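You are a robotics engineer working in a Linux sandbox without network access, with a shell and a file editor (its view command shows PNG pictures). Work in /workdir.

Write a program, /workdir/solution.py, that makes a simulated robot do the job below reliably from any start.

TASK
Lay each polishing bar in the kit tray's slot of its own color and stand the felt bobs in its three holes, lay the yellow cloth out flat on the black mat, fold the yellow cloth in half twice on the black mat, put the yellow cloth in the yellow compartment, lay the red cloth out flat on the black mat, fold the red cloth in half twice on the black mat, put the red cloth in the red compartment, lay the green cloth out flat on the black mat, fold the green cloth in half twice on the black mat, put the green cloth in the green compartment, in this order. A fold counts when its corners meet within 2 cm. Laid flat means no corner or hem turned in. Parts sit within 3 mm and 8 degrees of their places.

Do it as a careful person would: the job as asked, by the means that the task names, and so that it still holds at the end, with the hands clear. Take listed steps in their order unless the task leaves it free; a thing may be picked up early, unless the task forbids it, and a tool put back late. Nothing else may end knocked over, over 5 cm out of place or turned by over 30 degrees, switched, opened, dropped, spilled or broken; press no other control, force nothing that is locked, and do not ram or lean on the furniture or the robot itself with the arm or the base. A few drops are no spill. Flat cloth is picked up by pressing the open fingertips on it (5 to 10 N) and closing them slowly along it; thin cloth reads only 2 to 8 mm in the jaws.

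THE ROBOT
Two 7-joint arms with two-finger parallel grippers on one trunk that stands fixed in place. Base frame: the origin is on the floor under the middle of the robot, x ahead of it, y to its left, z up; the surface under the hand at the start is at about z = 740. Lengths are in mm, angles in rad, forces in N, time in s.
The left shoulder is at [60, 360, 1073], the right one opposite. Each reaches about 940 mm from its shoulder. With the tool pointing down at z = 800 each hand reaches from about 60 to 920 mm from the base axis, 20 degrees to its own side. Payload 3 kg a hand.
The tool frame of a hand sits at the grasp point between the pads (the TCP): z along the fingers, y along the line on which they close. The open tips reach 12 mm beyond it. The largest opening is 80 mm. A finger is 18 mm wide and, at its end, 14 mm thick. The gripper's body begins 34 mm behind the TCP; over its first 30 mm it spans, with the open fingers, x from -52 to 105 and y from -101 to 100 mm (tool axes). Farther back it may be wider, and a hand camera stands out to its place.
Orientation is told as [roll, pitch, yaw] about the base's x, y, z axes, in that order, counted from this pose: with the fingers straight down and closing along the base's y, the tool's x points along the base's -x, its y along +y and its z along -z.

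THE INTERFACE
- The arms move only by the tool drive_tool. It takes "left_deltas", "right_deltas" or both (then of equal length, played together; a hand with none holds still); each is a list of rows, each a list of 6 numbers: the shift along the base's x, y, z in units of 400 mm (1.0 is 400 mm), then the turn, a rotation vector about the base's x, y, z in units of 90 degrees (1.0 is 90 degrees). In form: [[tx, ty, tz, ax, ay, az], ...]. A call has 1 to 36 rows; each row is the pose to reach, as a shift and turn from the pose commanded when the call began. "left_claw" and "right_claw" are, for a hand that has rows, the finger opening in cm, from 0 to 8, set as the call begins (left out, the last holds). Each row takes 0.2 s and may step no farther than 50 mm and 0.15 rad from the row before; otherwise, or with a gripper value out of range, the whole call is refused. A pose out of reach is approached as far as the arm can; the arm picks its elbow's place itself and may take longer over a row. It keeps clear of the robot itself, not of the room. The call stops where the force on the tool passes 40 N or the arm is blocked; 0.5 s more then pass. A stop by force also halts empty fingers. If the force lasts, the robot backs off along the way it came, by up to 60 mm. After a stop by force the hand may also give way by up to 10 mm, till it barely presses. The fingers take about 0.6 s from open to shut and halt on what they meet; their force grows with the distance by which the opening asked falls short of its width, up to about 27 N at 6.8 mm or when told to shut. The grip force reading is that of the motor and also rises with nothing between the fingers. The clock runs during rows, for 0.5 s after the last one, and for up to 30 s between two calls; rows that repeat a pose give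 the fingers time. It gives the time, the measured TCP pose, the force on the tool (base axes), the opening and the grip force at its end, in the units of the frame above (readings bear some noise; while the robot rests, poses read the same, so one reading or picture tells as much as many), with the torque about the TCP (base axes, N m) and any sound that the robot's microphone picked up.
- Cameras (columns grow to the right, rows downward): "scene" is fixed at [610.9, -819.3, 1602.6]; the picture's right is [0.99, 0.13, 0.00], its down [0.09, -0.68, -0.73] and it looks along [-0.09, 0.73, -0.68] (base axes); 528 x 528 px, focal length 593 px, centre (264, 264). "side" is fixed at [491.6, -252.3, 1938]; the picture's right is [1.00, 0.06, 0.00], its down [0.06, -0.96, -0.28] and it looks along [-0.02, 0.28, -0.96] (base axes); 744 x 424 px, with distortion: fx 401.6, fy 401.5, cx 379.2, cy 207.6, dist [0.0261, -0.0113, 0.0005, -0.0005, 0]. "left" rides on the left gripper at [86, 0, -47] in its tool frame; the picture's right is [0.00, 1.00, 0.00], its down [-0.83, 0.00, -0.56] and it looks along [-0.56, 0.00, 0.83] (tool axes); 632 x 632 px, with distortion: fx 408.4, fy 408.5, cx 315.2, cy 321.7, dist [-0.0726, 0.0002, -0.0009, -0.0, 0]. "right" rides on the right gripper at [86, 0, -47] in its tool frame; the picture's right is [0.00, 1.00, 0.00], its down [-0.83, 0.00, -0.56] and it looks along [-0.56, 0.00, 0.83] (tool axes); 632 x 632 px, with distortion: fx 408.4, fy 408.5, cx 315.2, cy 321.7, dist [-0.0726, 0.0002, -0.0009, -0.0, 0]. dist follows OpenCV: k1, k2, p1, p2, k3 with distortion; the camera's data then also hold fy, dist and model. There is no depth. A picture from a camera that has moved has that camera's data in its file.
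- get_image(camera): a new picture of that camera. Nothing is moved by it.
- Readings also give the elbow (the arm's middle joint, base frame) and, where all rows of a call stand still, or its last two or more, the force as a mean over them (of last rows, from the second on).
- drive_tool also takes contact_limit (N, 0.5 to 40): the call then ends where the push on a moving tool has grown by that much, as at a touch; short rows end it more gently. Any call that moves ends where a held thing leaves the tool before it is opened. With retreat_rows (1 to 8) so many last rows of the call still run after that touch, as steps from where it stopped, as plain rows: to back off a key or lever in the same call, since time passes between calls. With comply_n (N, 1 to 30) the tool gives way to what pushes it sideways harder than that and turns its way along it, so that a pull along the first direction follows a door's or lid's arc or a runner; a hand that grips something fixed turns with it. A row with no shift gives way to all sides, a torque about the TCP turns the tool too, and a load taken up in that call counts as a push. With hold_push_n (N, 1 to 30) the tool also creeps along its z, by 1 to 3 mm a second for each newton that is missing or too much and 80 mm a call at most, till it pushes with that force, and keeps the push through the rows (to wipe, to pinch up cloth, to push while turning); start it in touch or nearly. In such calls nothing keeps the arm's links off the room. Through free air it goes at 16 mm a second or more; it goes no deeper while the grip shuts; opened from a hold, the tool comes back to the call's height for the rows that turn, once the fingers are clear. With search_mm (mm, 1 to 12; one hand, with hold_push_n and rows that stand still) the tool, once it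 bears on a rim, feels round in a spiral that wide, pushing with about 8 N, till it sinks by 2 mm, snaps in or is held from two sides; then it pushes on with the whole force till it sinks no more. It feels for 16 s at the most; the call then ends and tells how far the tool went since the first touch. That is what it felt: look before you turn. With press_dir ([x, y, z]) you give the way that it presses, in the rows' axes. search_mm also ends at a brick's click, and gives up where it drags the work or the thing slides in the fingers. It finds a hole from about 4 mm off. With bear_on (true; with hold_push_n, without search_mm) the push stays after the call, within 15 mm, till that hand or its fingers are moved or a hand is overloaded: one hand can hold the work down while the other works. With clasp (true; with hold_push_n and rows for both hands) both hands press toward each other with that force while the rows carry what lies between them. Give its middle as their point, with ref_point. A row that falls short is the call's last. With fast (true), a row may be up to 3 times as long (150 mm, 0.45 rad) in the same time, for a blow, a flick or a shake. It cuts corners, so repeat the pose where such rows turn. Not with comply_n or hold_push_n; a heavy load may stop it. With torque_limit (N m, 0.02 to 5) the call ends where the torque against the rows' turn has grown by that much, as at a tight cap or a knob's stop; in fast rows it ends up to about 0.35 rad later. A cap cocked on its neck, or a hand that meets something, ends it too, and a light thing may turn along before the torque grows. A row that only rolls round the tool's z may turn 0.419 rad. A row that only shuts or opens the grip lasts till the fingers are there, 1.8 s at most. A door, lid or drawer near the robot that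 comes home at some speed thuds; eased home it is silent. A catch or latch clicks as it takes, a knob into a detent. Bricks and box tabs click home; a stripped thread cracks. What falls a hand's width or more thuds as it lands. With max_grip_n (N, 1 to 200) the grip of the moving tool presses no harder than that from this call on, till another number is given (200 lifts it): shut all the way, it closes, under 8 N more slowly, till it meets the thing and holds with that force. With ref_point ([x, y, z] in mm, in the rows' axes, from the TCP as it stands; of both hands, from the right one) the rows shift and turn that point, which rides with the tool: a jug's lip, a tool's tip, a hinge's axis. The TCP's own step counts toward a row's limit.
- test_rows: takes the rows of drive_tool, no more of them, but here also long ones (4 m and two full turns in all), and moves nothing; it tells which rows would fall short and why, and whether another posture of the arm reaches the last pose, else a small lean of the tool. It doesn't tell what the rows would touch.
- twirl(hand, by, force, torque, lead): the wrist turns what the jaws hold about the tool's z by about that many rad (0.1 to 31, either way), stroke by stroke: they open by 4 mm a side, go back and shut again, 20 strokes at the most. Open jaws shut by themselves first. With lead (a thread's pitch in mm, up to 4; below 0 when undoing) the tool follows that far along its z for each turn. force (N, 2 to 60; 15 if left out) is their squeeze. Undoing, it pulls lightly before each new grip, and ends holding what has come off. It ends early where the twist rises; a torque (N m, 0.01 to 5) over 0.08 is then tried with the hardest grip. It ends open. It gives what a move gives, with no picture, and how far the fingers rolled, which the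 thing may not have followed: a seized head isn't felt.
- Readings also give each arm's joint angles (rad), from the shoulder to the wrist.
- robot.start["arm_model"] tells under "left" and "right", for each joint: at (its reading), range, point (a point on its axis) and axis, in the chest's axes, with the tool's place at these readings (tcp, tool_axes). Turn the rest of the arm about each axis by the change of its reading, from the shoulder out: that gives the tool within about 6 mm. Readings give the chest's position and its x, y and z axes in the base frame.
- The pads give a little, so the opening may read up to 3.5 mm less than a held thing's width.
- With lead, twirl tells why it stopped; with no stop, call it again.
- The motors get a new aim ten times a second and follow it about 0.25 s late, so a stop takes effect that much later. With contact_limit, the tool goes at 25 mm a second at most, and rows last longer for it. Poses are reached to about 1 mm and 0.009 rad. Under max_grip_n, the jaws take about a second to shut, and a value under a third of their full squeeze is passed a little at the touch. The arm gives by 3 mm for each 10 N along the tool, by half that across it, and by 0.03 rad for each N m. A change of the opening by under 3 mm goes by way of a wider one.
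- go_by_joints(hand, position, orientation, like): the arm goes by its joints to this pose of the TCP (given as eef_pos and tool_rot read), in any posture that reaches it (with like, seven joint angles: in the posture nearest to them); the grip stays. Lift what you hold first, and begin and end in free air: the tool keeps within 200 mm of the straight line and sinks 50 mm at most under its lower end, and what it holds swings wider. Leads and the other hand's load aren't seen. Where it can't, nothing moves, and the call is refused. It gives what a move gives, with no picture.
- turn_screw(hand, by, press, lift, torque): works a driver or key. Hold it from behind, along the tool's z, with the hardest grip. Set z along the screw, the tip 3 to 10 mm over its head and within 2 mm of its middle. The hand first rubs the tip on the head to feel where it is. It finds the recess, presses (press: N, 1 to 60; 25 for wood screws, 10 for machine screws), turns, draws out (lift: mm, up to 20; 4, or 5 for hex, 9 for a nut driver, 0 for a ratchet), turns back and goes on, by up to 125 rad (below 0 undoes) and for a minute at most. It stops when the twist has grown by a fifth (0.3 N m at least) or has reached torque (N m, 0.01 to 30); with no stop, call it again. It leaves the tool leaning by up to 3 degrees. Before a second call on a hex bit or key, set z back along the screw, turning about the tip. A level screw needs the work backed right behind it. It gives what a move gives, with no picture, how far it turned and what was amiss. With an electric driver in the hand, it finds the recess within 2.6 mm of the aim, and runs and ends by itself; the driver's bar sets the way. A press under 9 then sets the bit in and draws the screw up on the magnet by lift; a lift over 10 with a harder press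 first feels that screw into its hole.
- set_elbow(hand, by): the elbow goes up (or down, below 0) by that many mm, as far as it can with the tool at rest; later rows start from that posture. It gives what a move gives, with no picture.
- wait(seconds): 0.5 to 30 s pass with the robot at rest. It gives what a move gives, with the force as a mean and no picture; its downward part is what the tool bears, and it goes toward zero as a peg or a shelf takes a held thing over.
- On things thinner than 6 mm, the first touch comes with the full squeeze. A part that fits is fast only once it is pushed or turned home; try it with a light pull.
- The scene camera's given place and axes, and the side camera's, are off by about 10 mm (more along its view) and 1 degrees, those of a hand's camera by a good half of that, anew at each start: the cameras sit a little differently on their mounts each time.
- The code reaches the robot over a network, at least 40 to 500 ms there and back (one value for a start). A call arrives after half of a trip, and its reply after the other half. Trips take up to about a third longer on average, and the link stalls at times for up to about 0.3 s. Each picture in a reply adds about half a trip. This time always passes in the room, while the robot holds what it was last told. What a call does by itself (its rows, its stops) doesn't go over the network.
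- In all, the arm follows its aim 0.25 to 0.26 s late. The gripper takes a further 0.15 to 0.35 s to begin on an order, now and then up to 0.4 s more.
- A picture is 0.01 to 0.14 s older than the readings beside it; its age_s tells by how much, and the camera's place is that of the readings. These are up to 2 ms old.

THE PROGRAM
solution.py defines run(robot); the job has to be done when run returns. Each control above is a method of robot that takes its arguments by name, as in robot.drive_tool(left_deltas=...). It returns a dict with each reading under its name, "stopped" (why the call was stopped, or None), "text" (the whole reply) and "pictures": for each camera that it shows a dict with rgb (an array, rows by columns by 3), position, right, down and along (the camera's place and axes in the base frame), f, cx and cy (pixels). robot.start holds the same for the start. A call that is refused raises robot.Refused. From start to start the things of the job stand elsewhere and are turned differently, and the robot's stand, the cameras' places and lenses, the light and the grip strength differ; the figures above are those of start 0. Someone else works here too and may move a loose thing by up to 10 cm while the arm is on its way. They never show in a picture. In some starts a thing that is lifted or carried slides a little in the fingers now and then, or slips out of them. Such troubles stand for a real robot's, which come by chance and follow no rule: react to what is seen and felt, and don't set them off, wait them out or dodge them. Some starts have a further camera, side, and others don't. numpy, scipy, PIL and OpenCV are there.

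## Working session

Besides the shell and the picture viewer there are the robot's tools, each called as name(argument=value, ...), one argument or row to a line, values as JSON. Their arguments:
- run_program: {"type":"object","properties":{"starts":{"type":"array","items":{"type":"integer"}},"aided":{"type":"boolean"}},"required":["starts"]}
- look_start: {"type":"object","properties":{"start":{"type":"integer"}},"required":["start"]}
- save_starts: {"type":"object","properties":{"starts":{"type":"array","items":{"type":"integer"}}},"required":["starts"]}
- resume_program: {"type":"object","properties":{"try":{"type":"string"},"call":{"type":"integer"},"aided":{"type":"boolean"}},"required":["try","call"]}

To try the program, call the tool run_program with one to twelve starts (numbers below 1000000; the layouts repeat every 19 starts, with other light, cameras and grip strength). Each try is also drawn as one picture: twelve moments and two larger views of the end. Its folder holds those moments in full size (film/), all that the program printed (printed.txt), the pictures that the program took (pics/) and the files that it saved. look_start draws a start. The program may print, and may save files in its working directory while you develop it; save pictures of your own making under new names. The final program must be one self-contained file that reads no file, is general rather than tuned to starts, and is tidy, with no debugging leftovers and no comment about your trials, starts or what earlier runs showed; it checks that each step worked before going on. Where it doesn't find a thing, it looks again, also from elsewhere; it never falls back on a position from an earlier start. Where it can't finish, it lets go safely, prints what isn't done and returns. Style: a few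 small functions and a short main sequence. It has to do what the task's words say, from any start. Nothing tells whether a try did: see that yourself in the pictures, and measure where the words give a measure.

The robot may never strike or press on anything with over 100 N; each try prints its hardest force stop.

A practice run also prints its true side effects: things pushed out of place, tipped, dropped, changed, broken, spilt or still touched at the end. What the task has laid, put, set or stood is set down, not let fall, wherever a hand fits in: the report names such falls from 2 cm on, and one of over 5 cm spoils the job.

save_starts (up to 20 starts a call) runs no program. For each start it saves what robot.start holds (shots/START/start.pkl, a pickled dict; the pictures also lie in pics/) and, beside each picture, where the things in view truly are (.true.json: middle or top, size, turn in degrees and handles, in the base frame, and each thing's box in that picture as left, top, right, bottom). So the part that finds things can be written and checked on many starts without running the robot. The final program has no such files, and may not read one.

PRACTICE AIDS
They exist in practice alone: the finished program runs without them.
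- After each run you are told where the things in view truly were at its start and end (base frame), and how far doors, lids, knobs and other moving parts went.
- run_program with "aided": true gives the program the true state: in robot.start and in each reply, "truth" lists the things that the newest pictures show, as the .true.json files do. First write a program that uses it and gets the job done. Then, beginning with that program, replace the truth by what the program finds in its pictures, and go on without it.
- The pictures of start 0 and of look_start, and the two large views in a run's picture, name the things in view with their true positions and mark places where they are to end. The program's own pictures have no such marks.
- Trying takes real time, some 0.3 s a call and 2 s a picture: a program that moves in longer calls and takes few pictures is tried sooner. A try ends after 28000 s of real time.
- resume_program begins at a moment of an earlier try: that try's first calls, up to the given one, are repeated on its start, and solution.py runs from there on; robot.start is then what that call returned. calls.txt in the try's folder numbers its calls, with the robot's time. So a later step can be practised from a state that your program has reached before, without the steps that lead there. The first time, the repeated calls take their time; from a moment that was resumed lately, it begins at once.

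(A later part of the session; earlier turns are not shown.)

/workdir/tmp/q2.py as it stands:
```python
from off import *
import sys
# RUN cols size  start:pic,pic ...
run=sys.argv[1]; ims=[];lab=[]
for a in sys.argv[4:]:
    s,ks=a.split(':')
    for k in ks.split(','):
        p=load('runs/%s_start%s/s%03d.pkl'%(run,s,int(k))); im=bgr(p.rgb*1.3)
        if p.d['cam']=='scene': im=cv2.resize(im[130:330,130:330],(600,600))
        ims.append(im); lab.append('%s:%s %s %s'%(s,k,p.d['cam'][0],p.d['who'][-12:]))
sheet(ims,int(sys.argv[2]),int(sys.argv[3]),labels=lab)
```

run_program(
  starts=[9,5,8,10,17,15,0,2,7,3,4,6],
  aided=true,
)

```text
start 9: the program ran to its end; ended at 801 s after 377 calls; force stops 0; side effects: pk yellow is still touched; picture: runs/025_start9/film.png
truly, at the start (base frame, mm): felt bob middle [776.0, -63.0, 772.0], turned -120.0 degrees; felt bob middle [756.0, -98.0, 772.0], turned -120.0 degrees; felt bob middle [736.0, -133.0, 772.0], turned -120.0 degrees; white polishing bar middle [691.0, 50.0, 752.0], turned -83.0 degrees; brown polishing bar middle [690.0, -2.0, 752.0], turned -92.0 degrees; blue polishing bar middle [738.0, 111.0, 752.0], turned -79.0 degrees; yellow cloth middle [430.0, 384.0, 755.0]; black mat top [480.0, 130.0, 743.0], turned -90.0 degrees; yellow compartment top [427.0, -122.0, 746.0], turned -90.0 degrees; red cloth middle [602.0, 380.0, 753.0]; red compartment top [427.0, -288.0, 746.0], turned -90.0 degrees; green cloth middle [716.0, 236.0, 755.0]; green compartment top [593.0, -288.0, 746.0], turned -90.0 degrees; polishing kit tray middle [510.0, -205.0, 757.0], turned -90.0 degrees; narrow drilled block middle [756.0, -98.0, 751.0], turned -120.0 degrees
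truly, at the end (base frame, mm): felt bob middle [657.0, -70.0, 780.0], turned -93.0 degrees; felt bob middle [657.0, -122.0, 780.0], turned -121.0 degrees; felt bob middle [658.0, -173.0, 780.0], turned -140.0 degrees; white polishing bar middle [740.0, 55.0, 752.0], turned -80.0 degrees; brown polishing bar middle [690.0, -2.0, 752.0], turned -92.0 degrees; blue polishing bar middle [738.0, 111.0, 752.0], turned -79.0 degrees; yellow cloth middle [480.0, 129.0, 746.0]; black mat top [480.0, 130.0, 743.0], turned -90.0 degrees; yellow compartment top [429.0, -122.0, 746.0], turned -90.0 degrees; red cloth middle [602.0, 380.0, 753.0]; red compartment top [429.0, -288.0, 746.0], turned -90.0 degrees; green cloth middle [717.0, 237.0, 755.0]; green compartment top [595.0, -288.0, 746.0], turned -90.0 degrees; polishing kit tray middle [512.0, -205.0, 757.0], turned -90.0 degrees; narrow drilled block middle [756.0, -98.0, 751.0], turned -120.0 degrees
0: done
1: done
2: done
yellow: the cloth does not lie flat

start 5: the program ran to its end; ended at 674 s after 376 calls; force stops 5, the hardest at 40 N; side effects: none; picture: runs/025_start5/film.png
truly, at the start (base frame, mm): felt bob middle [762.0, -82.0, 772.0], turned -62.0 degrees; felt bob middle [781.0, -117.0, 772.0], turned -62.0 degrees; felt bob middle [800.0, -152.0, 772.0], turned -62.0 degrees; white polishing bar middle [717.0, 60.0, 752.0], turned -82.0 degrees; brown polishing bar middle [701.0, 3.0, 752.0], turned -83.0 degrees; blue polishing bar middle [699.0, 124.0, 752.0], turned -73.0 degrees; yellow cloth middle [429.0, 384.0, 755.0]; black mat top [480.0, 130.0, 743.0], turned -90.0 degrees; yellow compartment top [427.0, -122.0, 746.0], turned -90.0 degrees; red cloth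 middle [602.0, 380.0, 753.0]; red compartment top [427.0, -288.0, 746.0], turned -90.0 degrees; green cloth middle [716.0, 237.0, 755.0]; green compartment top [593.0, -288.0, 746.0], turned -90.0 degrees; polishing kit tray middle [510.0, -205.0, 757.0], turned -90.0 degrees; narrow drilled block middle [781.0, -117.0, 751.0], turned -62.0 degrees; brass taper plug middle [416.0, 784.0, 769.0], turned -56.0 degrees
truly, at the end (base frame, mm): felt bob middle [762.0, -82.0, 772.0], turned -62.0 degrees; felt bob middle [781.0, -117.0, 772.0], turned -62.0 degrees; felt bob middle [800.0, -152.0, 772.0], turned -62.0 degrees; white polishing bar middle [717.0, 60.0, 752.0], turned -82.0 degrees; brown polishing bar middle [703.0, 2.0, 752.0], turned -83.0 degrees; blue polishing bar middle [699.0, 124.0, 752.0], turned -73.0 degrees; yellow cloth middle [417.0, 385.0, 754.0]; black mat top [480.0, 130.0, 743.0], turned -90.0 degrees; yellow compartment top [427.0, -122.0, 746.0], turned -90.0 degrees; red cloth middle [424.0, -301.0, 752.0]; red compartment top [427.0, -288.0, 746.0], turned -90.0 degrees; green cloth middle [470.0, 169.0, 760.0]; green compartment top [593.0, -288.0, 746.0], turned -90.0 degrees; red poppet middle [560.0, -489.0, 765.0], turned -90.0 degrees; hose tail middle [560.0, -545.0, 776.0], turned -90.0 degrees; cream impeller middle [467.0, -550.0, 746.0], turned -68.0 degrees
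red: done
green: the fingers missed the lower layer

start 8: the program ran to its end; ended at 776 s after 370 calls; force stops 0; side effects: none; picture: runs/025_start8/film.png
truly, at the start (base frame, mm): felt bob middle [761.0, -61.0, 772.0], turned -96.0 degrees; felt bob middle [757.0, -101.0, 772.0], turned -96.0 degrees; felt bob middle [753.0, -141.0, 772.0], turned -96.0 degrees; white polishing bar middle [721.0, 51.0, 752.0], turned -81.0 degrees; brown polishing bar middle [690.0, -2.0, 752.0], turned -92.0 degrees; blue polishing bar middle [709.0, 144.0, 752.0], turned -91.0 degrees; yellow cloth middle [430.0, 384.0, 755.0]; black mat top [480.0, 130.0, 743.0], turned -90.0 degrees; yellow compartment top [427.0, -122.0, 746.0], turned -90.0 degrees; red cloth middle [602.0, 380.0, 753.0]; red compartment top [427.0, -288.0, 746.0], turned -90.0 degrees; green cloth middle [716.0, 236.0, 755.0]; green compartment top [593.0, -288.0, 746.0], turned -90.0 degrees; polishing kit tray middle [510.0, -205.0, 757.0], turned -90.0 degrees; narrow drilled block middle [757.0, -101.0, 751.0], turned -96.0 degrees
truly, at the end (base frame, mm): felt bob middle [761.0, -61.0, 772.0], turned -96.0 degrees; felt bob middle [757.0, -101.0, 772.0], turned -96.0 degrees; felt bob middle [753.0, -141.0, 772.0], turned -96.0 degrees; white polishing bar middle [739.0, 54.0, 752.0], turned -79.0 degrees; brown polishing bar middle [690.0, -2.0, 752.0], turned -92.0 degrees; blue polishing bar middle [709.0, 144.0, 752.0], turned -91.0 degrees; yellow cloth middle [397.0, 382.0, 752.0]; black mat top [480.0, 130.0, 743.0], turned -90.0 degrees; yellow compartment top [429.0, -123.0, 746.0], turned -90.0 degrees; red cloth middle [434.0, -294.0, 751.0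]; red compartment top [430.0, -289.0, 746.0], turned -90.0 degrees; green cloth middle [596.0, -291.0, 753.0]; green compartment top [596.0, -288.0, 746.0], turned -90.0 degrees; polishing kit tray middle [513.0, -206.0, 757.0], turned -90.0 degrees; red poppet middle [560.0, -489.0, 765.0], turned -90.0 degrees; small drilled block middle [560.0, -515.0, 751.0], turned -90.0 degrees
red: done
green: done

start 10: the program ran to its end; ended at 720 s after 395 calls; force stops 1, the hardest at 40 N; side effects: none; picture: runs/025_start10/film.png
truly, at the start (base frame, mm): felt bob middle [737.0, -75.0, 772.0], turned -103.0 degrees; felt bob middle [729.0, -114.0, 772.0], turned -103.0 degrees; felt bob middle [720.0, -153.0, 772.0], turned -103.0 degrees; white polishing bar middle [720.0, 54.0, 752.0], turned -89.0 degrees; brown polishing bar middle [700.0, 5.0, 752.0], turned -93.0 degrees; blue polishing bar middle [698.0, 123.0, 752.0], turned -72.0 degrees; yellow cloth middle [429.0, 384.0, 755.0]; black mat top [480.0, 130.0, 743.0], turned -90.0 degrees; yellow compartment top [427.0, -122.0, 746.0], turned -90.0 degrees; red cloth middle [602.0, 380.0, 753.0]; red compartment top [427.0, -288.0, 746.0], turned -90.0 degrees; green cloth middle [716.0, 237.0, 755.0]; green compartment top [593.0, -288.0, 746.0], turned -90.0 degrees; polishing kit tray middle [510.0, -205.0, 757.0], turned -90.0 degrees; narrow drilled block middle [729.0, -114.0, 751.0], turned -103.0 degrees
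truly, at the end (base frame, mm): felt bob middle [737.0, -75.0, 772.0], turned -103.0 degrees; felt bob middle [729.0, -114.0, 772.0], turned -103.0 degrees; felt bob middle [720.0, -153.0, 772.0], turned -103.0 degrees; white polishing bar middle [740.0, 57.0, 752.0], turned -85.0 degrees; brown polishing bar middle [736.0, -3.0, 752.0], turned -104.0 degrees; blue polishing bar middle [698.0, 123.0, 752.0], turned -72.0 degrees; yellow cloth middle [419.0, 383.0, 754.0]; black mat top [480.0, 130.0, 743.0], turned -90.0 degrees; yellow compartment top [428.0, -123.0, 746.0], turned -90.0 degrees; red cloth middle [437.0, -291.0, 751.0]; red compartment top [429.0, -289.0, 746.0], turned -90.0 degrees; green cloth middle [602.0, -289.0, 750.0]; green compartment top [595.0, -288.0, 746.0], turned -90.0 degrees; polishing kit tray middle [512.0, -205.0, 757.0], turned -90.0 degrees; red poppet middle [560.0, -489.0, 765.0], turned -90.0 degrees; narrow drilled block middle [729.0, -114.0, 751.0], turned -103.0 degrees
red: done
green: done

start 17: the program ran to its end; ended at 802 s after 419 calls; force stops 0; side effects: none; picture: runs/025_start17/film.png
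truly, at the start (base frame, mm): felt bob middle [811.0, -42.0, 772.0], turned -106.0 degrees; felt bob middle [800.0, -81.0, 772.0], turned -106.0 degrees; felt bob middle [789.0, -119.0, 772.0], turned -106.0 degrees; white polishing bar middle [784.0, 114.0, 752.0], turned -91.0 degrees; brown polishing bar middle [789.0, 52.0, 752.0], turned -88.0 degrees; blue polishing bar middle [764.0, 173.0, 752.0], turned -109.0 degrees; yellow cloth middle [480.0, 434.0, 755.0]; black mat top [530.0, 180.0, 743.0], turned -90.0 degrees; yellow compartment top [477.0, -72.0, 746.0], turned -90.0 degrees; red cloth middle [652.0, 430.0, 753.0]; red compartment top [477.0, -238.0, 746.0], turned -90.0 degrees; green cloth middle [766.0, 286.0, 755.0]; green compartment top [643.0, -238.0, 746.0], turned -90.0 degrees; cream impeller middle [435.0, -585.0, 746.0], turned -90.0 degrees; cream impeller middle [435.0, -500.0, 746.0], turned -76.0 degrees; cream impeller middle [517.0, -585.0, 746.0], turned -99.0 degrees
truly, at the end (base frame, mm): felt bob middle [811.0, -42.0, 772.0], turned -106.0 degrees; felt bob middle [800.0, -81.0, 772.0], turned -106.0 degrees; felt bob middle [789.0, -119.0, 772.0], turned -106.0 degrees; white polishing bar middle [784.0, 114.0, 752.0], turned -91.0 degrees; brown polishing bar middle [789.0, 52.0, 752.0], turned -88.0 degrees; blue polishing bar middle [764.0, 173.0, 752.0], turned -109.0 degrees; yellow cloth middle [469.0, 435.0, 754.0]; black mat top [530.0, 180.0, 743.0], turned -90.0 degrees; yellow compartment top [478.0, -73.0, 746.0], turned -90.0 degrees; red cloth middle [652.0, 430.0, 753.0]; red compartment top [478.0, -239.0, 746.0], turned -90.0 degrees; green cloth middle [645.0, -239.0, 755.0]; green compartment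 top [644.0, -238.0, 746.0], turned -90.0 degrees; red poppet middle [610.0, -439.0, 765.0], turned -90.0 degrees; polishing kit tray middle [561.0, -155.0, 757.0], turned -90.0 degrees; small drilled block middle [610.0, -465.0, 751.0], turned -90.0 degrees
green: the cloth does not lie flat
green: the fingers missed the lower layer
clearing the hands: stopped in row 14 (right hand): the held thing left the tool; the commanded pose is now the measured one

start 15: the program ran to its end; ended at 790 s after 375 calls; force stops 0; side effects: none; picture: runs/025_start15/film.png
truly, at the start (base frame, mm): felt bob middle [712.0, -91.0, 772.0], turned -108.0 degrees; felt bob middle [700.0, -129.0, 772.0], turned -108.0 degrees; felt bob middle [688.0, -167.0, 772.0], turned -108.0 degrees; white polishing bar middle [676.0, 103.0, 752.0], turned -84.0 degrees; brown polishing bar middle [640.0, 48.0, 752.0], turned -92.0 degrees; blue polishing bar middle [694.0, 154.0, 752.0], turned -88.0 degrees; yellow cloth middle [380.0, 434.0, 755.0]; black mat top [430.0, 180.0, 743.0], turned -90.0 degrees; yellow compartment top [377.0, -72.0, 746.0], turned -90.0 degrees; red cloth middle [552.0, 430.0, 753.0]; red compartment top [377.0, -238.0, 746.0], turned -90.0 degrees; green cloth middle [666.0, 286.0, 755.0]; green compartment top [543.0, -238.0, 746.0], turned -90.0 degrees; polishing kit tray middle [460.0, -155.0, 757.0], turned -90.0 degrees
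truly, at the end (base frame, mm): felt bob middle [712.0, -91.0, 772.0], turned -108.0 degrees; felt bob middle [700.0, -129.0, 772.0], turned -108.0 degrees; felt bob middle [688.0, -167.0, 772.0], turned -108.0 degrees; white polishing bar middle [690.0, 104.0, 752.0], turned -84.0 degrees; brown polishing bar middle [640.0, 48.0, 752.0], turned -92.0 degrees; blue polishing bar middle [694.0, 154.0, 752.0], turned -88.0 degrees; yellow cloth middle [376.0, 433.0, 755.0]; black mat top [430.0, 180.0, 743.0], turned -90.0 degrees; yellow compartment top [377.0, -72.0, 746.0], turned -90.0 degrees; red cloth middle [552.0, 430.0, 753.0]; red compartment top [377.0, -238.0, 746.0], turned -90.0 degrees; green cloth middle [545.0, -238.0, 755.0]; green compartment top [543.0, -238.0, 746.0], turned -90.0 degrees; polishing kit tray middle [460.0, -155.0, 757.0], turned -90.0 degrees; red poppet middle [510.0, -439.0, 765.0], turned -90.0 degrees; narrow drilled block middle [700.0, -129.0, 751.0], turned -108.0 degrees
green: the fingers missed the lower layer
green: done

start 0: the program ran to its end; ended at 629 s after 345 calls; force stops 0; side effects: none; picture: runs/025_start0/film.png
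truly, at the start (base frame, mm): felt bob middle [728.0, -94.0, 772.0], turned -62.0 degrees; felt bob middle [747.0, -129.0, 772.0], turned -62.0 degrees; felt bob middle [766.0, -165.0, 772.0], turned -62.0 degrees; white polishing bar middle [732.0, 62.0, 752.0], turned -96.0 degrees; brown polishing bar middle [690.0, 1.0, 752.0], turned -97.0 degrees; blue polishing bar middle [714.0, 140.0, 752.0], turned -94.0 degrees; yellow cloth middle [430.0, 384.0, 755.0]; black mat top [480.0, 130.0, 743.0], turned -90.0 degrees; yellow compartment top [427.0, -122.0, 746.0], turned -90.0 degrees; red cloth middle [602.0, 380.0, 753.0]; red compartment top [427.0, -288.0, 746.0], turned -90.0 degrees; green cloth middle [716.0, 236.0, 755.0]; green compartment top [593.0, -288.0, 746.0], turned -90.0 degrees; cream impeller middle [385.0, -550.0, 746.0], turned -76.0 degrees; hose tail middle [560.0, -545.0, 776.0], turned -90.0 degrees; cream impeller middle [467.0, -550.0, 746.0], turned -68.0 degrees
truly, at the end (base frame, mm): felt bob middle [728.0, -94.0, 772.0], turned -62.0 degrees; felt bob middle [747.0, -129.0, 772.0], turned -62.0 degrees; felt bob middle [766.0, -165.0, 772.0], turned -62.0 degrees; white polishing bar middle [732.0, 62.0, 752.0], turned -96.0 degrees; brown polishing bar middle [735.0, -10.0, 752.0], turned -110.0 degrees; blue polishing bar middle [714.0, 140.0, 752.0], turned -94.0 degrees; yellow cloth middle [414.0, 383.0, 753.0]; black mat top [480.0, 130.0, 743.0], turned -90.0 degrees; yellow compartment top [428.0, -123.0, 746.0], turned -90.0 degrees; red cloth middle [412.0, -247.0, 765.0]; red compartment top [429.0, -289.0, 746.0], turned -90.0 degrees; green cloth middle [588.0, -289.0, 754.0]; green compartment top [595.0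, -288.0, 746.0], turned -90.0 degrees; polishing kit tray middle [512.0, -205.0, 757.0], turned -90.0 degrees; red poppet middle [560.0, -489.0, 765.0], turned -90.0 degrees; small drilled block middle [560.0, -515.0, 751.0], turned -90.0 degrees
green: done
red: done

start 2: the program ran to its end; ended at 666 s after 372 calls; force stops 2, the hardest at 40 N; side effects: none; picture: runs/025_start2/film.png
truly, at the start (base frame, mm): felt bob middle [797.0, 0.0, 772.0], turned -66.0 degrees; felt bob middle [813.0, -37.0, 772.0], turned -66.0 degrees; felt bob middle [830.0, -73.0, 772.0], turned -66.0 degrees; white polishing bar middle [690.0, 58.0, 752.0], turned -87.0 degrees; brown polishing bar middle [701.0, 0.0, 752.0], turned -83.0 degrees; blue polishing bar middle [736.0, 131.0, 752.0], turned -77.0 degrees; yellow cloth middle [430.0, 384.0, 755.0]; black mat top [480.0, 130.0, 743.0], turned -90.0 degrees; yellow compartment top [427.0, -122.0, 746.0], turned -90.0 degrees; red cloth middle [602.0, 380.0, 753.0]; red compartment top [427.0, -288.0, 746.0], turned -90.0 degrees; green cloth middle [716.0, 236.0, 755.0]; green compartment top [593.0, -288.0, 746.0], turned -90.0 degrees; cream impeller middle [385.0, -550.0, 746.0], turned -76.0 degrees; hose tail middle [560.0, -545.0, 776.0], turned -90.0 degrees; cream impeller middle [467.0, -550.0, 746.0], turned -68.0 degrees
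truly, at the end (base frame, mm): felt bob middle [797.0, 0.0, 772.0], turned -66.0 degrees; felt bob middle [813.0, -37.0, 772.0], turned -66.0 degrees; felt bob middle [830.0, -73.0, 772.0], turned -66.0 degrees; white polishing bar middle [691.0, 58.0, 752.0], turned -87.0 degrees; brown polishing bar middle [701.0, 0.0, 752.0], turned -83.0 degrees; blue polishing bar middle [736.0, 131.0, 752.0], turned -77.0 degrees; yellow cloth middle [419.0, 383.0, 754.0]; black mat top [480.0, 130.0, 743.0], turned -90.0 degrees; yellow compartment top [429.0, -123.0, 746.0], turned -90.0 degrees; red cloth middle [427.0, -288.0, 750.0]; red compartment top [430.0, -289.0, 746.0], turned -90.0 degrees; green cloth middle [606.0, -289.0, 755.0]; green compartment top [596.0, -288.0, 746.0], turned -90.0 degrees; polishing kit tray middle [512.0, -205.0, 757.0], turned -90.0 degrees; cream impeller middle [385.0, -550.0, 746.0], turned -76.0 degrees; red poppet middle [560.0, -489.0, 765.0], turned -90.0 degrees
green: done
red: done

start 7: the program ran to its end; ended at 763 s after 387 calls; force stops 4, the hardest at 40 N; side effects: none; picture: runs/025_start7/film.png
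truly, at the start (base frame, mm): felt bob middle [746.0, -133.0, 772.0], turned -85.0 degrees; felt bob middle [749.0, -173.0, 772.0], turned -85.0 degrees; felt bob middle [753.0, -212.0, 772.0], turned -85.0 degrees; white polishing bar middle [707.0, 57.0, 752.0], turned -77.0 degrees; brown polishing bar middle [690.0, -2.0, 752.0], turned -92.0 degrees; blue polishing bar middle [738.0, 131.0, 752.0], turned -76.0 degrees; yellow cloth middle [430.0, 384.0, 755.0]; black mat top [480.0, 130.0, 743.0], turned -90.0 degrees; yellow compartment top [427.0, -122.0, 746.0], turned -90.0 degrees; red cloth middle [602.0, 380.0, 753.0]; red compartment top [427.0, -288.0, 746.0], turned -90.0 degrees; green cloth middle [716.0, 236.0, 755.0]; green compartment top [593.0, -288.0, 746.0], turned -90.0 degrees; narrow drilled block middle [749.0, -173.0, 751.0], turned -85.0 degrees; polishing kit tray middle [510.0, -205.0, 757.0], turned -90.0 degrees
truly, at the end (base frame, mm): felt bob middle [746.0, -133.0, 772.0], turned -85.0 degrees; felt bob middle [749.0, -173.0, 772.0], turned -85.0 degrees; felt bob middle [753.0, -212.0, 772.0], turned -85.0 degrees; white polishing bar middle [735.0, 65.0, 752.0], turned -70.0 degrees; brown polishing bar middle [690.0, -2.0, 752.0], turned -92.0 degrees; blue polishing bar middle [738.0, 131.0, 752.0], turned -76.0 degrees; yellow cloth middle [419.0, -118.0, 753.0]; black mat top [480.0, 130.0, 743.0], turned -90.0 degrees; yellow compartment top [427.0, -122.0, 746.0], turned -90.0 degrees; red cloth middle [475.0, 113.0, 760.0]; red compartment top [427.0, -288.0, 746.0], turned -90.0 degrees; green cloth middle [716.0, 238.0, 755.0]; green compartment top [593.0, -288.0, 746.0], turned -90.0 degrees; red poppet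 middle [560.0, -489.0, 765.0], turned -90.0 degrees; hose tail middle [560.0, -545.0, 776.0], turned -90.0 degrees; cream impeller middle [467.0, -550.0, 746.0], turned -68.0 degrees
yellow: done
red: the fingers missed the lower layer
clearing the hands: stopped in row 17 (right hand): the held thing left the tool; the commanded pose is now the measured one

start 3: the program ran to its end; ended at 801 s after 405 calls; force stops 2, the hardest at 40 N; side effects: pk yellow is still touched; picture: runs/025_start3/film.png
truly, at the start (base frame, mm): felt bob middle [727.0, -130.0, 772.0], turned -59.0 degrees; felt bob middle [748.0, -164.0, 772.0], turned -59.0 degrees; felt bob middle [768.0, -198.0, 772.0], turned -59.0 degrees; white polishing bar middle [680.0, 59.0, 752.0], turned -82.0 degrees; brown polishing bar middle [712.0, 5.0, 752.0], turned -87.0 degrees; blue polishing bar middle [692.0, 132.0, 752.0], turned -108.0 degrees; yellow cloth middle [430.0, 384.0, 755.0]; black mat top [480.0, 130.0, 743.0], turned -90.0 degrees; yellow compartment top [427.0, -122.0, 746.0], turned -90.0 degrees; red cloth middle [602.0, 380.0, 753.0]; red compartment top [427.0, -288.0, 746.0], turned -90.0 degrees; green cloth middle [716.0, 236.0, 755.0]; green compartment top [593.0, -288.0, 746.0], turned -90.0 degrees; polishing kit tray middle [510.0, -205.0, 757.0], turned -90.0 degrees; narrow drilled block middle [748.0, -164.0, 751.0], turned -59.0 degrees; red poppet middle [560.0, -489.0, 765.0], turned -90.0 degrees
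truly, at the end (base frame, mm): felt bob middle [727.0, -130.0, 772.0], turned -59.0 degrees; felt bob middle [748.0, -164.0, 772.0], turned -59.0 degrees; felt bob middle [768.0, -198.0, 772.0], turned -59.0 degrees; white polishing bar middle [740.0, 61.0, 752.0], turned -86.0 degrees; brown polishing bar middle [741.0, 1.0, 752.0], turned -93.0 degrees; blue polishing bar middle [692.0, 132.0, 752.0], turned -108.0 degrees; yellow cloth middle [546.0, 142.0, 747.0]; black mat top [480.0, 130.0, 743.0], turned -90.0 degrees; yellow compartment top [427.0, -122.0, 746.0], turned -90.0 degrees; red cloth middle [602.0, 380.0, 753.0]; red compartment top [427.0, -288.0, 746.0], turned -90.0 degrees; green cloth middle [717.0, 237.0, 755.0]; green compartment top [593.0, -288.0, 746.0], turned -90.0 degrees; narrow drilled block middle [748.0, -164.0, 751.0], turned -59.0 degrees; polishing kit tray middle [510.0, -205.0, 757.0], turned -90.0 degrees
yellow: the cloth does not lie flat
yellow: the fingers missed the lower layer
clearing the hands: stopped in row 14 (right hand): the held thing left the tool; the commanded pose is now the measured one

start 4: the program ran to its end; ended at 693 s after 380 calls; force stops 8, the hardest at 40 N; side effects: none; picture: runs/025_start4/film.png
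truly, at the start (base frame, mm): felt bob middle [762.0, -127.0, 772.0], turned -100.0 degrees; felt bob middle [755.0, -167.0, 772.0], turned -100.0 degrees; felt bob middle [748.0, -206.0, 772.0], turned -100.0 degrees; white polishing bar middle [693.0, 59.0, 752.0], turned -78.0 degrees; brown polishing bar middle [731.0, -1.0, 752.0], turned -95.0 degrees; blue polishing bar middle [741.0, 123.0, 752.0], turned -82.0 degrees; yellow cloth middle [430.0, 384.0, 755.0]; black mat top [480.0, 130.0, 743.0], turned -90.0 degrees; yellow compartment top [427.0, -122.0, 746.0], turned -90.0 degrees; red cloth middle [602.0, 380.0, 753.0]; red compartment top [427.0, -288.0, 746.0], turned -90.0 degrees; green cloth middle [716.0, 236.0, 755.0]; green compartment top [593.0, -288.0, 746.0], turned -90.0 degrees; polishing kit tray middle [510.0, -205.0, 757.0], turned -90.0 degrees; narrow drilled block middle [755.0, -167.0, 751.0], turned -100.0 degrees
truly, at the end (base frame, mm): felt bob middle [762.0, -127.0, 772.0], turned -100.0 degrees; felt bob middle [755.0, -167.0, 772.0], turned -100.0 degrees; felt bob middle [748.0, -206.0, 772.0], turned -100.0 degrees; white polishing bar middle [740.0, 58.0, 752.0], turned -85.0 degrees; brown polishing bar middle [731.0, -1.0, 752.0], turned -95.0 degrees; blue polishing bar middle [741.0, 123.0, 752.0], turned -82.0 degrees; yellow cloth middle [423.0, -120.0, 752.0]; black mat top [480.0, 130.0, 743.0], turned -90.0 degrees; yellow compartment top [427.0, -122.0, 746.0], turned -90.0 degrees; red cloth middle [602.0, 380.0, 753.0]; red compartment top [427.0, -288.0, 746.0], turned -90.0 degrees; green cloth middle [717.0, 238.0, 755.0]; green compartment top [593.0, -288.0, 746.0], turned -90.0 degrees; polishing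 kit tray middle [510.0, -205.0, 757.0], turned -90.0 degrees; narrow drilled block middle [755.0, -167.0, 751.0], turned -100.0 degrees
yellow: the cloth does not lie flat
yellow: done

start 6: the program ran to its end; ended at 734 s after 362 calls; force stops 1, the hardest at 40 N; side effects: none; picture: runs/025_start6/film.png
truly, at the start (base frame, mm): felt bob middle [798.0, -35.0, 772.0], turned -102.0 degrees; felt bob middle [790.0, -74.0, 772.0], turned -102.0 degrees; felt bob middle [782.0, -113.0, 772.0], turned -102.0 degrees; white polishing bar middle [684.0, 70.0, 752.0], turned -95.0 degrees; brown polishing bar middle [678.0, 6.0, 752.0], turned -93.0 degrees; blue polishing bar middle [697.0, 130.0, 752.0], turned -88.0 degrees; yellow cloth middle [429.0, 384.0, 755.0]; black mat top [480.0, 130.0, 743.0], turned -90.0 degrees; yellow compartment top [427.0, -122.0, 746.0], turned -90.0 degrees; red cloth middle [602.0, 380.0, 753.0]; red compartment top [427.0, -288.0, 746.0], turned -90.0 degrees; green cloth middle [716.0, 237.0, 755.0]; green compartment top [593.0, -288.0, 746.0], turned -90.0 degrees; polishing kit tray middle [510.0, -205.0, 757.0], turned -90.0 degrees; narrow drilled block middle [790.0, -74.0, 751.0], turned -102.0 degrees
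truly, at the end (base frame, mm): felt bob middle [798.0, -35.0, 772.0], turned -102.0 degrees; felt bob middle [790.0, -74.0, 772.0], turned -102.0 degrees; felt bob middle [782.0, -113.0, 772.0], turned -102.0 degrees; white polishing bar middle [689.0, 71.0, 752.0], turned -94.0 degrees; brown polishing bar middle [688.0, 1.0, 752.0], turned -91.0 degrees; blue polishing bar middle [697.0, 130.0, 752.0], turned -88.0 degrees; yellow cloth middle [439.0, -124.0, 754.0]; black mat top [480.0, 130.0, 743.0], turned -90.0 degrees; yellow compartment top [427.0, -122.0, 746.0], turned -90.0 degrees; red cloth middle [602.0, 380.0, 753.0]; red compartment top [427.0, -288.0, 746.0], turned -90.0 degrees; green cloth middle [717.0, 238.0, 755.0]; green compartment top [593.0, -288.0, 746.0], turned -90.0 degrees; polishing kit tray middle [510.0, -205.0, 757.0], turned -90.0 degrees; narrow drilled block middle [790.0, -74.0, 751.0], turned -102.0 degrees
yellow: the fingers missed the lower layer
clearing the hands: stopped in row 19 (left hand): the held thing left the tool; the commanded pose is now the measured one
yellow: done
```

```bash
cd /workdir; python3 tmp/s2.py 025 9 5 8 10 17 15 0 2 7 3 4 6 | cut -c1-230; for s in 5 8 10 17 15 0 2 7 3 4 6; do grep -h "LEVER\|^CLAMP" runs/025_start$s/log.txt | tr '\n' ';'; echo; done; grep -n "LYING\|FALLEN\|TROUBLE\|HS " runs/025_start9/log.txt
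```

```text
9 
  t318 V yellow,8,30,42 L270 T43:.46 O44:.81 A45:.86 d46:.99[14,13,26,12]Q[239,239,245,242]s9 A47:.88 d48:.99[11,10,26,13]Q[243,241,240,240]s9 !the cloth does not lie flat
  t565 V yellow,8,0,54 L292 T56:.53 O57:.79 A58:.87 d59:1[10,16,12,13]Q[246,238,239,246]s4 FLAT!
       F60:.51Q[121,245,121,247]s6
5 
  t41 V red,8,30,54 L216 L226 L239 L297 T30:.57 O31:.85 A32:.88 d33:1[9,10,12,10]Q[246,247,248,242]s3 FLAT!
       F34:.52Q[122,245,123,253]s12 B36:17 U37:0.00 F38:.25 P132x128 lv2.6/14 lv2.1/0 CL42:3.40 H3.30 ST44:0.250 128x126 DONE red True
  t405 V green,8,0,42 L296 T57:.51 O58:1 A59:.92 d60:1[13,13,9,10]Q[242,246,246,245]s3 FLAT!
       F61:.52Q[124,247,122,250]s4 B63:17 U64:0.58 !the fingers missed the lower layer
8 
  t46 V red,0,0,54 L321 T18:.55 O19:.85 A20:.90 d21:1[12,12,9,14]Q[246,243,246,247]s7 FLAT!
       F22:.53Q[125,250,122,250]s5 B24:16 U25:0.00 F26:.27 P135x129 lv2.6/5 CL30:2.70 H2.70 ST32:0.260 136x121 DONE red True
  t389 V green,8,30,42 L169 L284 T48:.52 O49:.83 A50:.93 d51:1[12,12,10,12]Q[247,247,247,244]s5 FLAT!
       F52:.52Q[123,248,123,250]s7 B54:16 U55:0.00 F56:.27 P132x130 lv2.6/2 CL60:6.40 H2.20 ST62:0.256 138x124 DONE green True
10 
  t40 V red,8,0,54 L211 L226 L300 T24:.47 O25:.87 A26:.91 d27:1[13,12,9,14]Q[244,247,247,242]s3 FLAT!
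       F28:.52Q[125,244,122,252]s6 B30:15 U31:0.00 F32:.27 P127x126 lv2.6/4 CL36:5.40 H5.30 ST38:0.246 129x125 DONE red True
  t374 V green,0,30,42 L290 T48:.58 O49:.68 A50:.87 d51:.99[12,12,10,9]Q[247,248,242,233]s11 A52:.91 d53:1[13,12,10,8]Q[243,249,243,239]s4 FLAT!
       F54:.52Q[120,251,124,250]s9 B56:16 U57:0.00 F58:.27 P130x128 lv2.6/17 lv2.1/4 CL62:3.20 H3.10 ST64:0.258 132x122 DONE green True
17 
  t42 V green,8,30,42 L286 T21:.55 O22:.45 !the cloth does not lie flat
  t185 V green,8,0,54 L283 T30:.53 O31:.98 A32:.92 d33:1[10,9,9,10]Q[240,244,245,246]s8 FLAT!
       F34:.53Q[125,247,125,249]s5 B36:14 U37:1.00 !the fingers missed the lower layer !(right hand): the held thing left the tool
  t436 V green,0,30,42 L226 L234 L295 T51:.53 O52:.81 A53:.89 d54:1[14,10,12,12]Q[242,244,242,244]s4 FLAT!
       F55:.51Q[129,250,121,242]s9 B57:10 B58:17 U59:0.00 F60:.28 P143x131 lv2.6/3 CL64:11.40 H8.30 ST66:0.242 135x121
15 
  t46 V green,0,30,54 L283 T18:.49 O19:.74 A20:.96 d21:1[10,13,10,10]Q[244,241,247,246]s7 FLAT!
       F22:.51Q[121,237,125,252]s6 B24:6 B25:17 U26:0.75 !the fingers missed the lower layer
  t376 V green,0,0,54 L283 T34:.45 O35:.76 A36:.79 d37:1[13,20,11,14]Q[245,240,244,242]s6 A38:.81 d39:1[12,10,8,11]Q[245,246,240,243]s5 FLAT!
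       F40:.52Q[122,248,121,252]s5 B42:16 U43:0.00 F44:.26 P131x128 lv2.6/-2 CL48:4.00 H3.10 ST50:0.238 130x122 DONE green True
0 
  t39 V green,0,0,54 L294 T18:.50 O19:.96 A20:.88 d21:1[11,11,16,13]Q[245,242,237,247]s5 FLAT!
       F22:.51Q[124,234,125,251]s9 B24:17 U25:0.00 F26:.27 P134x131 lv2.6/17 lv2.1/-6 CL30:4.30 H4.20 ST32:0.246 130x124 DONE green True
  t329 V red,8,30,42 L304 T42:.46 O43:.80 A44:.90 d45:1[12,14,10,13]Q[241,241,247,247]s5 FLAT!
       F46:.53Q[125,246,125,252]s6 B48:16 U49:0.00 F50:.27 P130x128 lv2.6/19 lv2.0/1 CL54:11.90 H11.50 ST56:0.284 151x134 DONE red True
2 
  t39 V green,8,0,54 L271 T21:.53 O22:.76 A23:.91 d24:1[9,9,10,13]Q[244,246,246,243]s3 FLAT!
       F25:.52Q[123,249,123,250]s5 B27:16 U28:0.00 F29:.26 P131x126 lv2.6/8 lv2.3/15 lv1.8/-4 CL33:2.70 H2.70 ST35:0.261 129x126 DONE green True
  t356 V red,0,30,42 L282 T45:.60 O46:.78 A47:.88 d48:1[12,17,10,13]Q[236,241,246,247]s8 FLAT!
       F49:.53Q[126,245,126,249]s3 B51:15 U52:0.00 F53:.27 P129x127 lv2.6/6 CL57:3.00 H3.00 ST59:0.245 124x122 DONE red True
7 
  t44 V yellow,0,30,54 L298 T21:.56 O22:.79 A23:.87 d24:.99[12,10,9,12]Q[240,237,244,244]s5 FLAT!
       F25:.51Q[124,244,121,247]s4 B27:16 U28:0.00 F29:.26 P126x124 lv2.6/6 CL33:2.80 H2.80 ST35:0.261 137x130 DONE yellow True
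  t395 V red,0,0,54 L292 T45:.37 L303 T55:.51 O56:.88 A57:.91 d58:1[13,12,10,14]Q[245,246,245,244]s4 FLAT!
       F59:.53Q[125,248,125,248]s7 B61:12 B62:16 U63:0.98 !the fingers missed the lower layer !(right hand): the held thing left the tool
3 
  t42 V yellow,0,30,42 L278 T18:.55 O19:.80 A20:.88 d21:1[20,10,12,13]Q[242,241,242,245]s7 A22:.89 d23:1[24,10,10,11]Q[240,245,243,244]s8 !the cloth does not lie flat
  t270 V yellow,0,0,42 L272 T34:.55 O35:.73 A36:.88 d37:1[14,10,12,9]Q[245,241,244,245]s5 FLAT!
       F38:.50Q[125,245,120,243]s7 B40:5 B41:16 U42:1.00 !the fingers missed the lower layer !(right hand): the held thing left the tool
  t563 V yellow,8,30,54 L256 L268 T56:.44 O57:.61 A58:.78 d59:.86[13,23,10,12]Q[234,222,242,203]s21
4 
  t40 V yellow,0,0,42 L283 T18:.37 L293 T31:.49 O32:.73 A33:.72 A34:.68 !the cloth does not lie flat
  t317 V yellow,8,30,54 L286 T42:.48 O43:.66 A44:.77 d45:.97[11,9,9,11]Q[241,244,245,230]s7 A46:.89 d47:1[10,10,12,13]Q[240,245,246,242]s3 FLAT!
       F48:.50Q[120,238,123,254]s12 B50:16 U51:0.00 F52:.25 P130x123 lv2.6/6 CL56:12.50 H2.50 ST58:0.260 139x122 DONE yellow True
6 
  t44 V yellow,8,0,42 L256 L283 T21:.52 O22:.80 A23:.86 d24:.99[13,11,10,12]Q[238,242,244,242]s6 FLAT!
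       F25:.51Q[122,243,124,251]s8 B27:13 U28:1.00 !the fingers missed the lower layer !(left hand): the held thing left the tool;
  t339 V yellow,0,30,54 L271 T36:.40 L302 T43:.45 O44:.75 A45:.86 d46:1[9,10,10,12]Q[242,242,242,242]s6 FLAT!
       F47:.51Q[121,245,122,247]s4 B49:14 U50:0.13 F51:.26 P143x123 lv2.6/9 lv2.3/19 lv1.7/-20 lv2.0/-8 CL55:6.40 H5.50 ST57:0.275 155x125 DONE yellow True
LEVER 2.60 14.71 756.70;LEVER 2.14 -0.76 756.60;CLAMP 3.40;
LEVER 2.60 5.91 756.60;CLAMP 2.70;LEVER 2.60 2.00 756.40;CLAMP 6.40;
LEVER 2.60 4.00 756.70;CLAMP 5.40;LEVER 2.60 17.15 756.70;LEVER 2.09 4.11 756.60;CLAMP 3.20;
LEVER 2.60 3.00 756.50;CLAMP 11.40;
LEVER 2.60 -2.21 756.60;CLAMP 4.00;
LEVER 2.60 17.80 756.70;LEVER 2.07 -6.25 756.60;CLAMP 4.30;LEVER 2.60 19.00 756.70;LEVER 2.04 1.00 756.60;CLAMP 11.90;
LEVER 2.60 8.00 756.50;LEVER 2.29 15.00 756.60;LEVER 1.82 -4.00 756.70;CLAMP 2.70;LEVER 2.60 6.00 756.70;CLAMP 3.00;
LEVER 2.60 6.00 756.60;CLAMP 2.80;

LEVER 2.60 6.00 756.60;CLAMP 12.50;
LEVER 2.60 9.00 756.70;LEVER 2.27 19.00 756.70;LEVER 1.71 -20.00 756.60;LEVER 2.02 -8.00 756.60;CLAMP 6.40;
148:  FALLEN 14 1.57 16.70
156:  LYING [480.3,130.1,751.8] 18.50 -1.57 [0.0,-0.1,0.0]
161:  LYING [484.5,95.4,751.8] 51.76 -1.43 [-1.2,8.4,0.0]
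316:TROUBLE pack_cloth yellow the cloth does not lie flat
```

```bash
cd /workdir; ./py tmp/q2.py 025 6 320 5:62,63,64 17:35,36,37 15:23,25,26 7:60,62,63 3:39,41,42 6:26,27,28 8:23,24,25 10:29,30,31; for a in 5:64 17:37 15:26 7:63 3:42 6:28 8:25; do s=${a%:*}; n=${a#*:}; grep -B7 "pic $n " runs/025_start$s/log.txt | cut -c1-190 | grep -v "touch n3\|pic"; echo; done
```

```text
t647 fold_again/pinch/touch n4 l[515.9,168.2,758.0] F[1,0,0] w48.1 g0 r[432.9,85.1,756.8] F[-1,0,0] w47.7 g0 
t648 fold_again/pinch/touch/press n3 l[515.9,168.0,757.7] F[1,0,8] w48.1 g0 T[20,4] r[433.0,85.0,756.4] F[-2,-2,7] w47.7 g0 T[-2,2] 
t654 fold_again/pinch n1 l[515.1,167.4,757.6] F[0,0,3] w2.1 g4 T[-2,2] r[433.6,85.9,756.8] F[0,0,6] w2.2 g9 T[0,-4] 
t655 fold_again/pinch/lift n1 l[514.2,167.3,764.7] F[-1,-2,0] w2.1 g4 r[433.9,84.0,763.2] F[1,0,-1] w2.0 g9 
PINCH 48.00 [('l', 2.1, 2.1), ('r', 2.2, 2.0)]
t656 fold_again n4 l[516.2,168.2,808.9] F[-1,-1,0] w2.1 g3 r[431.3,85.9,806.8] F[0,0,0] w2.1 g9 

t410 fold_again/pinch/touch/press n3 l[569.8,217.8,757.6] F[-1,0,8] w48.2 g0 T[1,6] r[486.4,136.3,757.0] F[-3,-1,7] w48.1 g0 T[16,-3] 
t415 fold_again/pinch n1 l[570.2,217.9,757.7] F[-1,0,6] w2.2 g21 T[0,2] r[487.6,136.2,757.2] F[-1,-3,7] w2.1 g6 T[12,-5] 
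t416 fold_again/pinch/lift n1 l[569.6,219.7,764.6] F[0,0,0] w2.2 g21 r[486.2,135.9,763.4] F[0,0,-1] w1.9 g6 
PINCH 48.00 [('l', 2.2, 2.2), ('r', 2.1, 1.9)]
t418 fold_again n4 l[570.5,217.8,808.4] F[0,0,0] w2.2 g21 r[485.7,136.7,805.8] F[0,0,0] w1.9 g5 

t347 fold_again/pinch/touch/press n3 r[381.7,139.5,756.8] F[-1,-1,7] w60.3 g0 T[-18,-1] 
t353 fold_again/pinch n1 r[381.9,139.7,757.0] F[-1,0,6] w1.6 g3 T[-7,-4] 
t354 fold_again/pinch/lift n1 r[380.8,138.9,763.9] F[0,0,0] w1.5 g3 
PINCH 60.00 [('r', 1.6, 1.5)]
t356 fold_again n4 l[457.1,215.5,807.4] F[-1,0,0] w1.9 g12 r[381.2,139.6,806.6] F[0,1,0] w1.5 g2 

t725 fold_again/pinch/touch n2 l[519.8,169.7,757.8] F[-1,0,3] w48.1 g0 r[437.5,88.1,757.6] F[0,0,2] w47.9 g0 
t726 fold_again/pinch/touch/press n3 l[519.7,169.6,757.7] F[0,2,4] w48.1 g0 T[-5,5] r[437.7,88.2,757.3] F[-2,-1,7] w47.9 g0 T[-3,-1] 
t732 fold_again/pinch n1 l[519.9,169.1,757.3] F[-1,1,9] w3.0 g3 T[-1,0] r[437.8,88.9,757.1] F[1,-1,6] w2.1 g11 T[0,-6] 
t734 fold_again/pinch/lift n1 l[519.2,169.8,765.2] F[0,1,-1] w2.2 g25 r[437.5,88.4,763.2] F[-1,0,-1] w2.1 g10 
PINCH 48.00 [('l', 3.0, 2.2), ('r', 2.1, 2.1)]
t735 fold_again n4 l[519.5,170.0,807.0] F[0,0,0] w2.2 g25 r[436.4,87.6,807.5] F[0,0,0] w2.1 g10 

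t532 fold_again/pinch/touch/press n3 l[517.5,169.9,757.9] F[0,-2,6] w48.4 g0 T[-1,6] r[442.9,93.2,756.9] F[-2,0,9] w48.1 g0 T[26,-7] 
t538 fold_again/pinch n1 l[518.1,169.6,758.0] F[-1,-2,8] w2.7 g20 T[-1,3] r[444.1,92.9,757.1] F[0,0,6] w1.8 g12 T[9,-6] 
t539 fold_again/pinch/lift n1 l[517.8,170.3,764.4] F[-1,0,0] w2.3 g18 r[443.6,93.0,763.1] F[0,1,0] w1.8 g12 
PINCH 48.00 [('l', 2.7, 2.3), ('r', 1.8, 1.8)]
t540 fold_again n4 l[517.2,169.6,807.9] F[0,1,0] w1.8 g16 r[442.5,94.3,807.0] F[-1,0,0] w1.8 g12 

t304 fold_again/pinch/touch/press n3 l[518.3,172.6,757.4] F[-2,1,9] w48.7 g0 T[11,5] r[437.8,91.5,756.8] F[-2,-2,6] w47.9 g0 T[-3,-3] 
t310 fold_again/pinch n1 l[518.1,172.6,757.4] F[-1,0,4] w2.3 g10 T[-1,3] r[438.8,91.5,757.1] F[0,0,7] w2.5 g3 T[-1,-4] 
t312 fold_again/pinch/lift n1 l[518.0,173.2,765.0] F[-1,-1,-1] w2.3 g10 r[437.5,90.4,763.2] F[-1,0,0] w1.9 g31 
PINCH 48.00 [('l', 2.3, 2.3), ('r', 2.5, 1.9)]
t313 fold_again n4 l[518.5,173.2,807.4] F[1,0,-1] w2.3 g10 r[437.2,92.2,807.0] F[-1,0,0] w1.9 g31 

t301 fold_again/pinch/touch n4 l[515.9,170.9,757.5] F[0,0,1] w48.2 g0 r[435.6,83.8,756.6] F[-1,1,2] w48.0 g0 
t303 fold_again/pinch/touch/press n3 l[516.4,170.4,757.2] F[0,1,6] w48.6 g2 T[5,-2] r[435.6,83.9,756.5] F[-2,0,8] w48.0 g0 T[0,-6] 
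t309 fold_again/pinch n1 l[516.2,170.5,757.1] F[-1,0,10] w2.8 g9 T[14,-2] r[436.3,83.4,756.6] F[0,-1,8] w2.3 g5 T[2,-7] 
t310 fold_again/pinch/lift n1 l[515.8,170.2,764.3] F[0,-1,1] w2.8 g9 r[434.8,82.8,761.4] F[0,0,-1] w2.2 g5 
PINCH 48.00 [('l', 2.8, 2.8), ('r', 2.3, 2.2)]
t312 fold_again n5 l[516.3,170.4,808.3] F[0,0,1] w2.8 g8 r[434.5,83.7,808.0] F[0,0,0] w2.2 g5 
```

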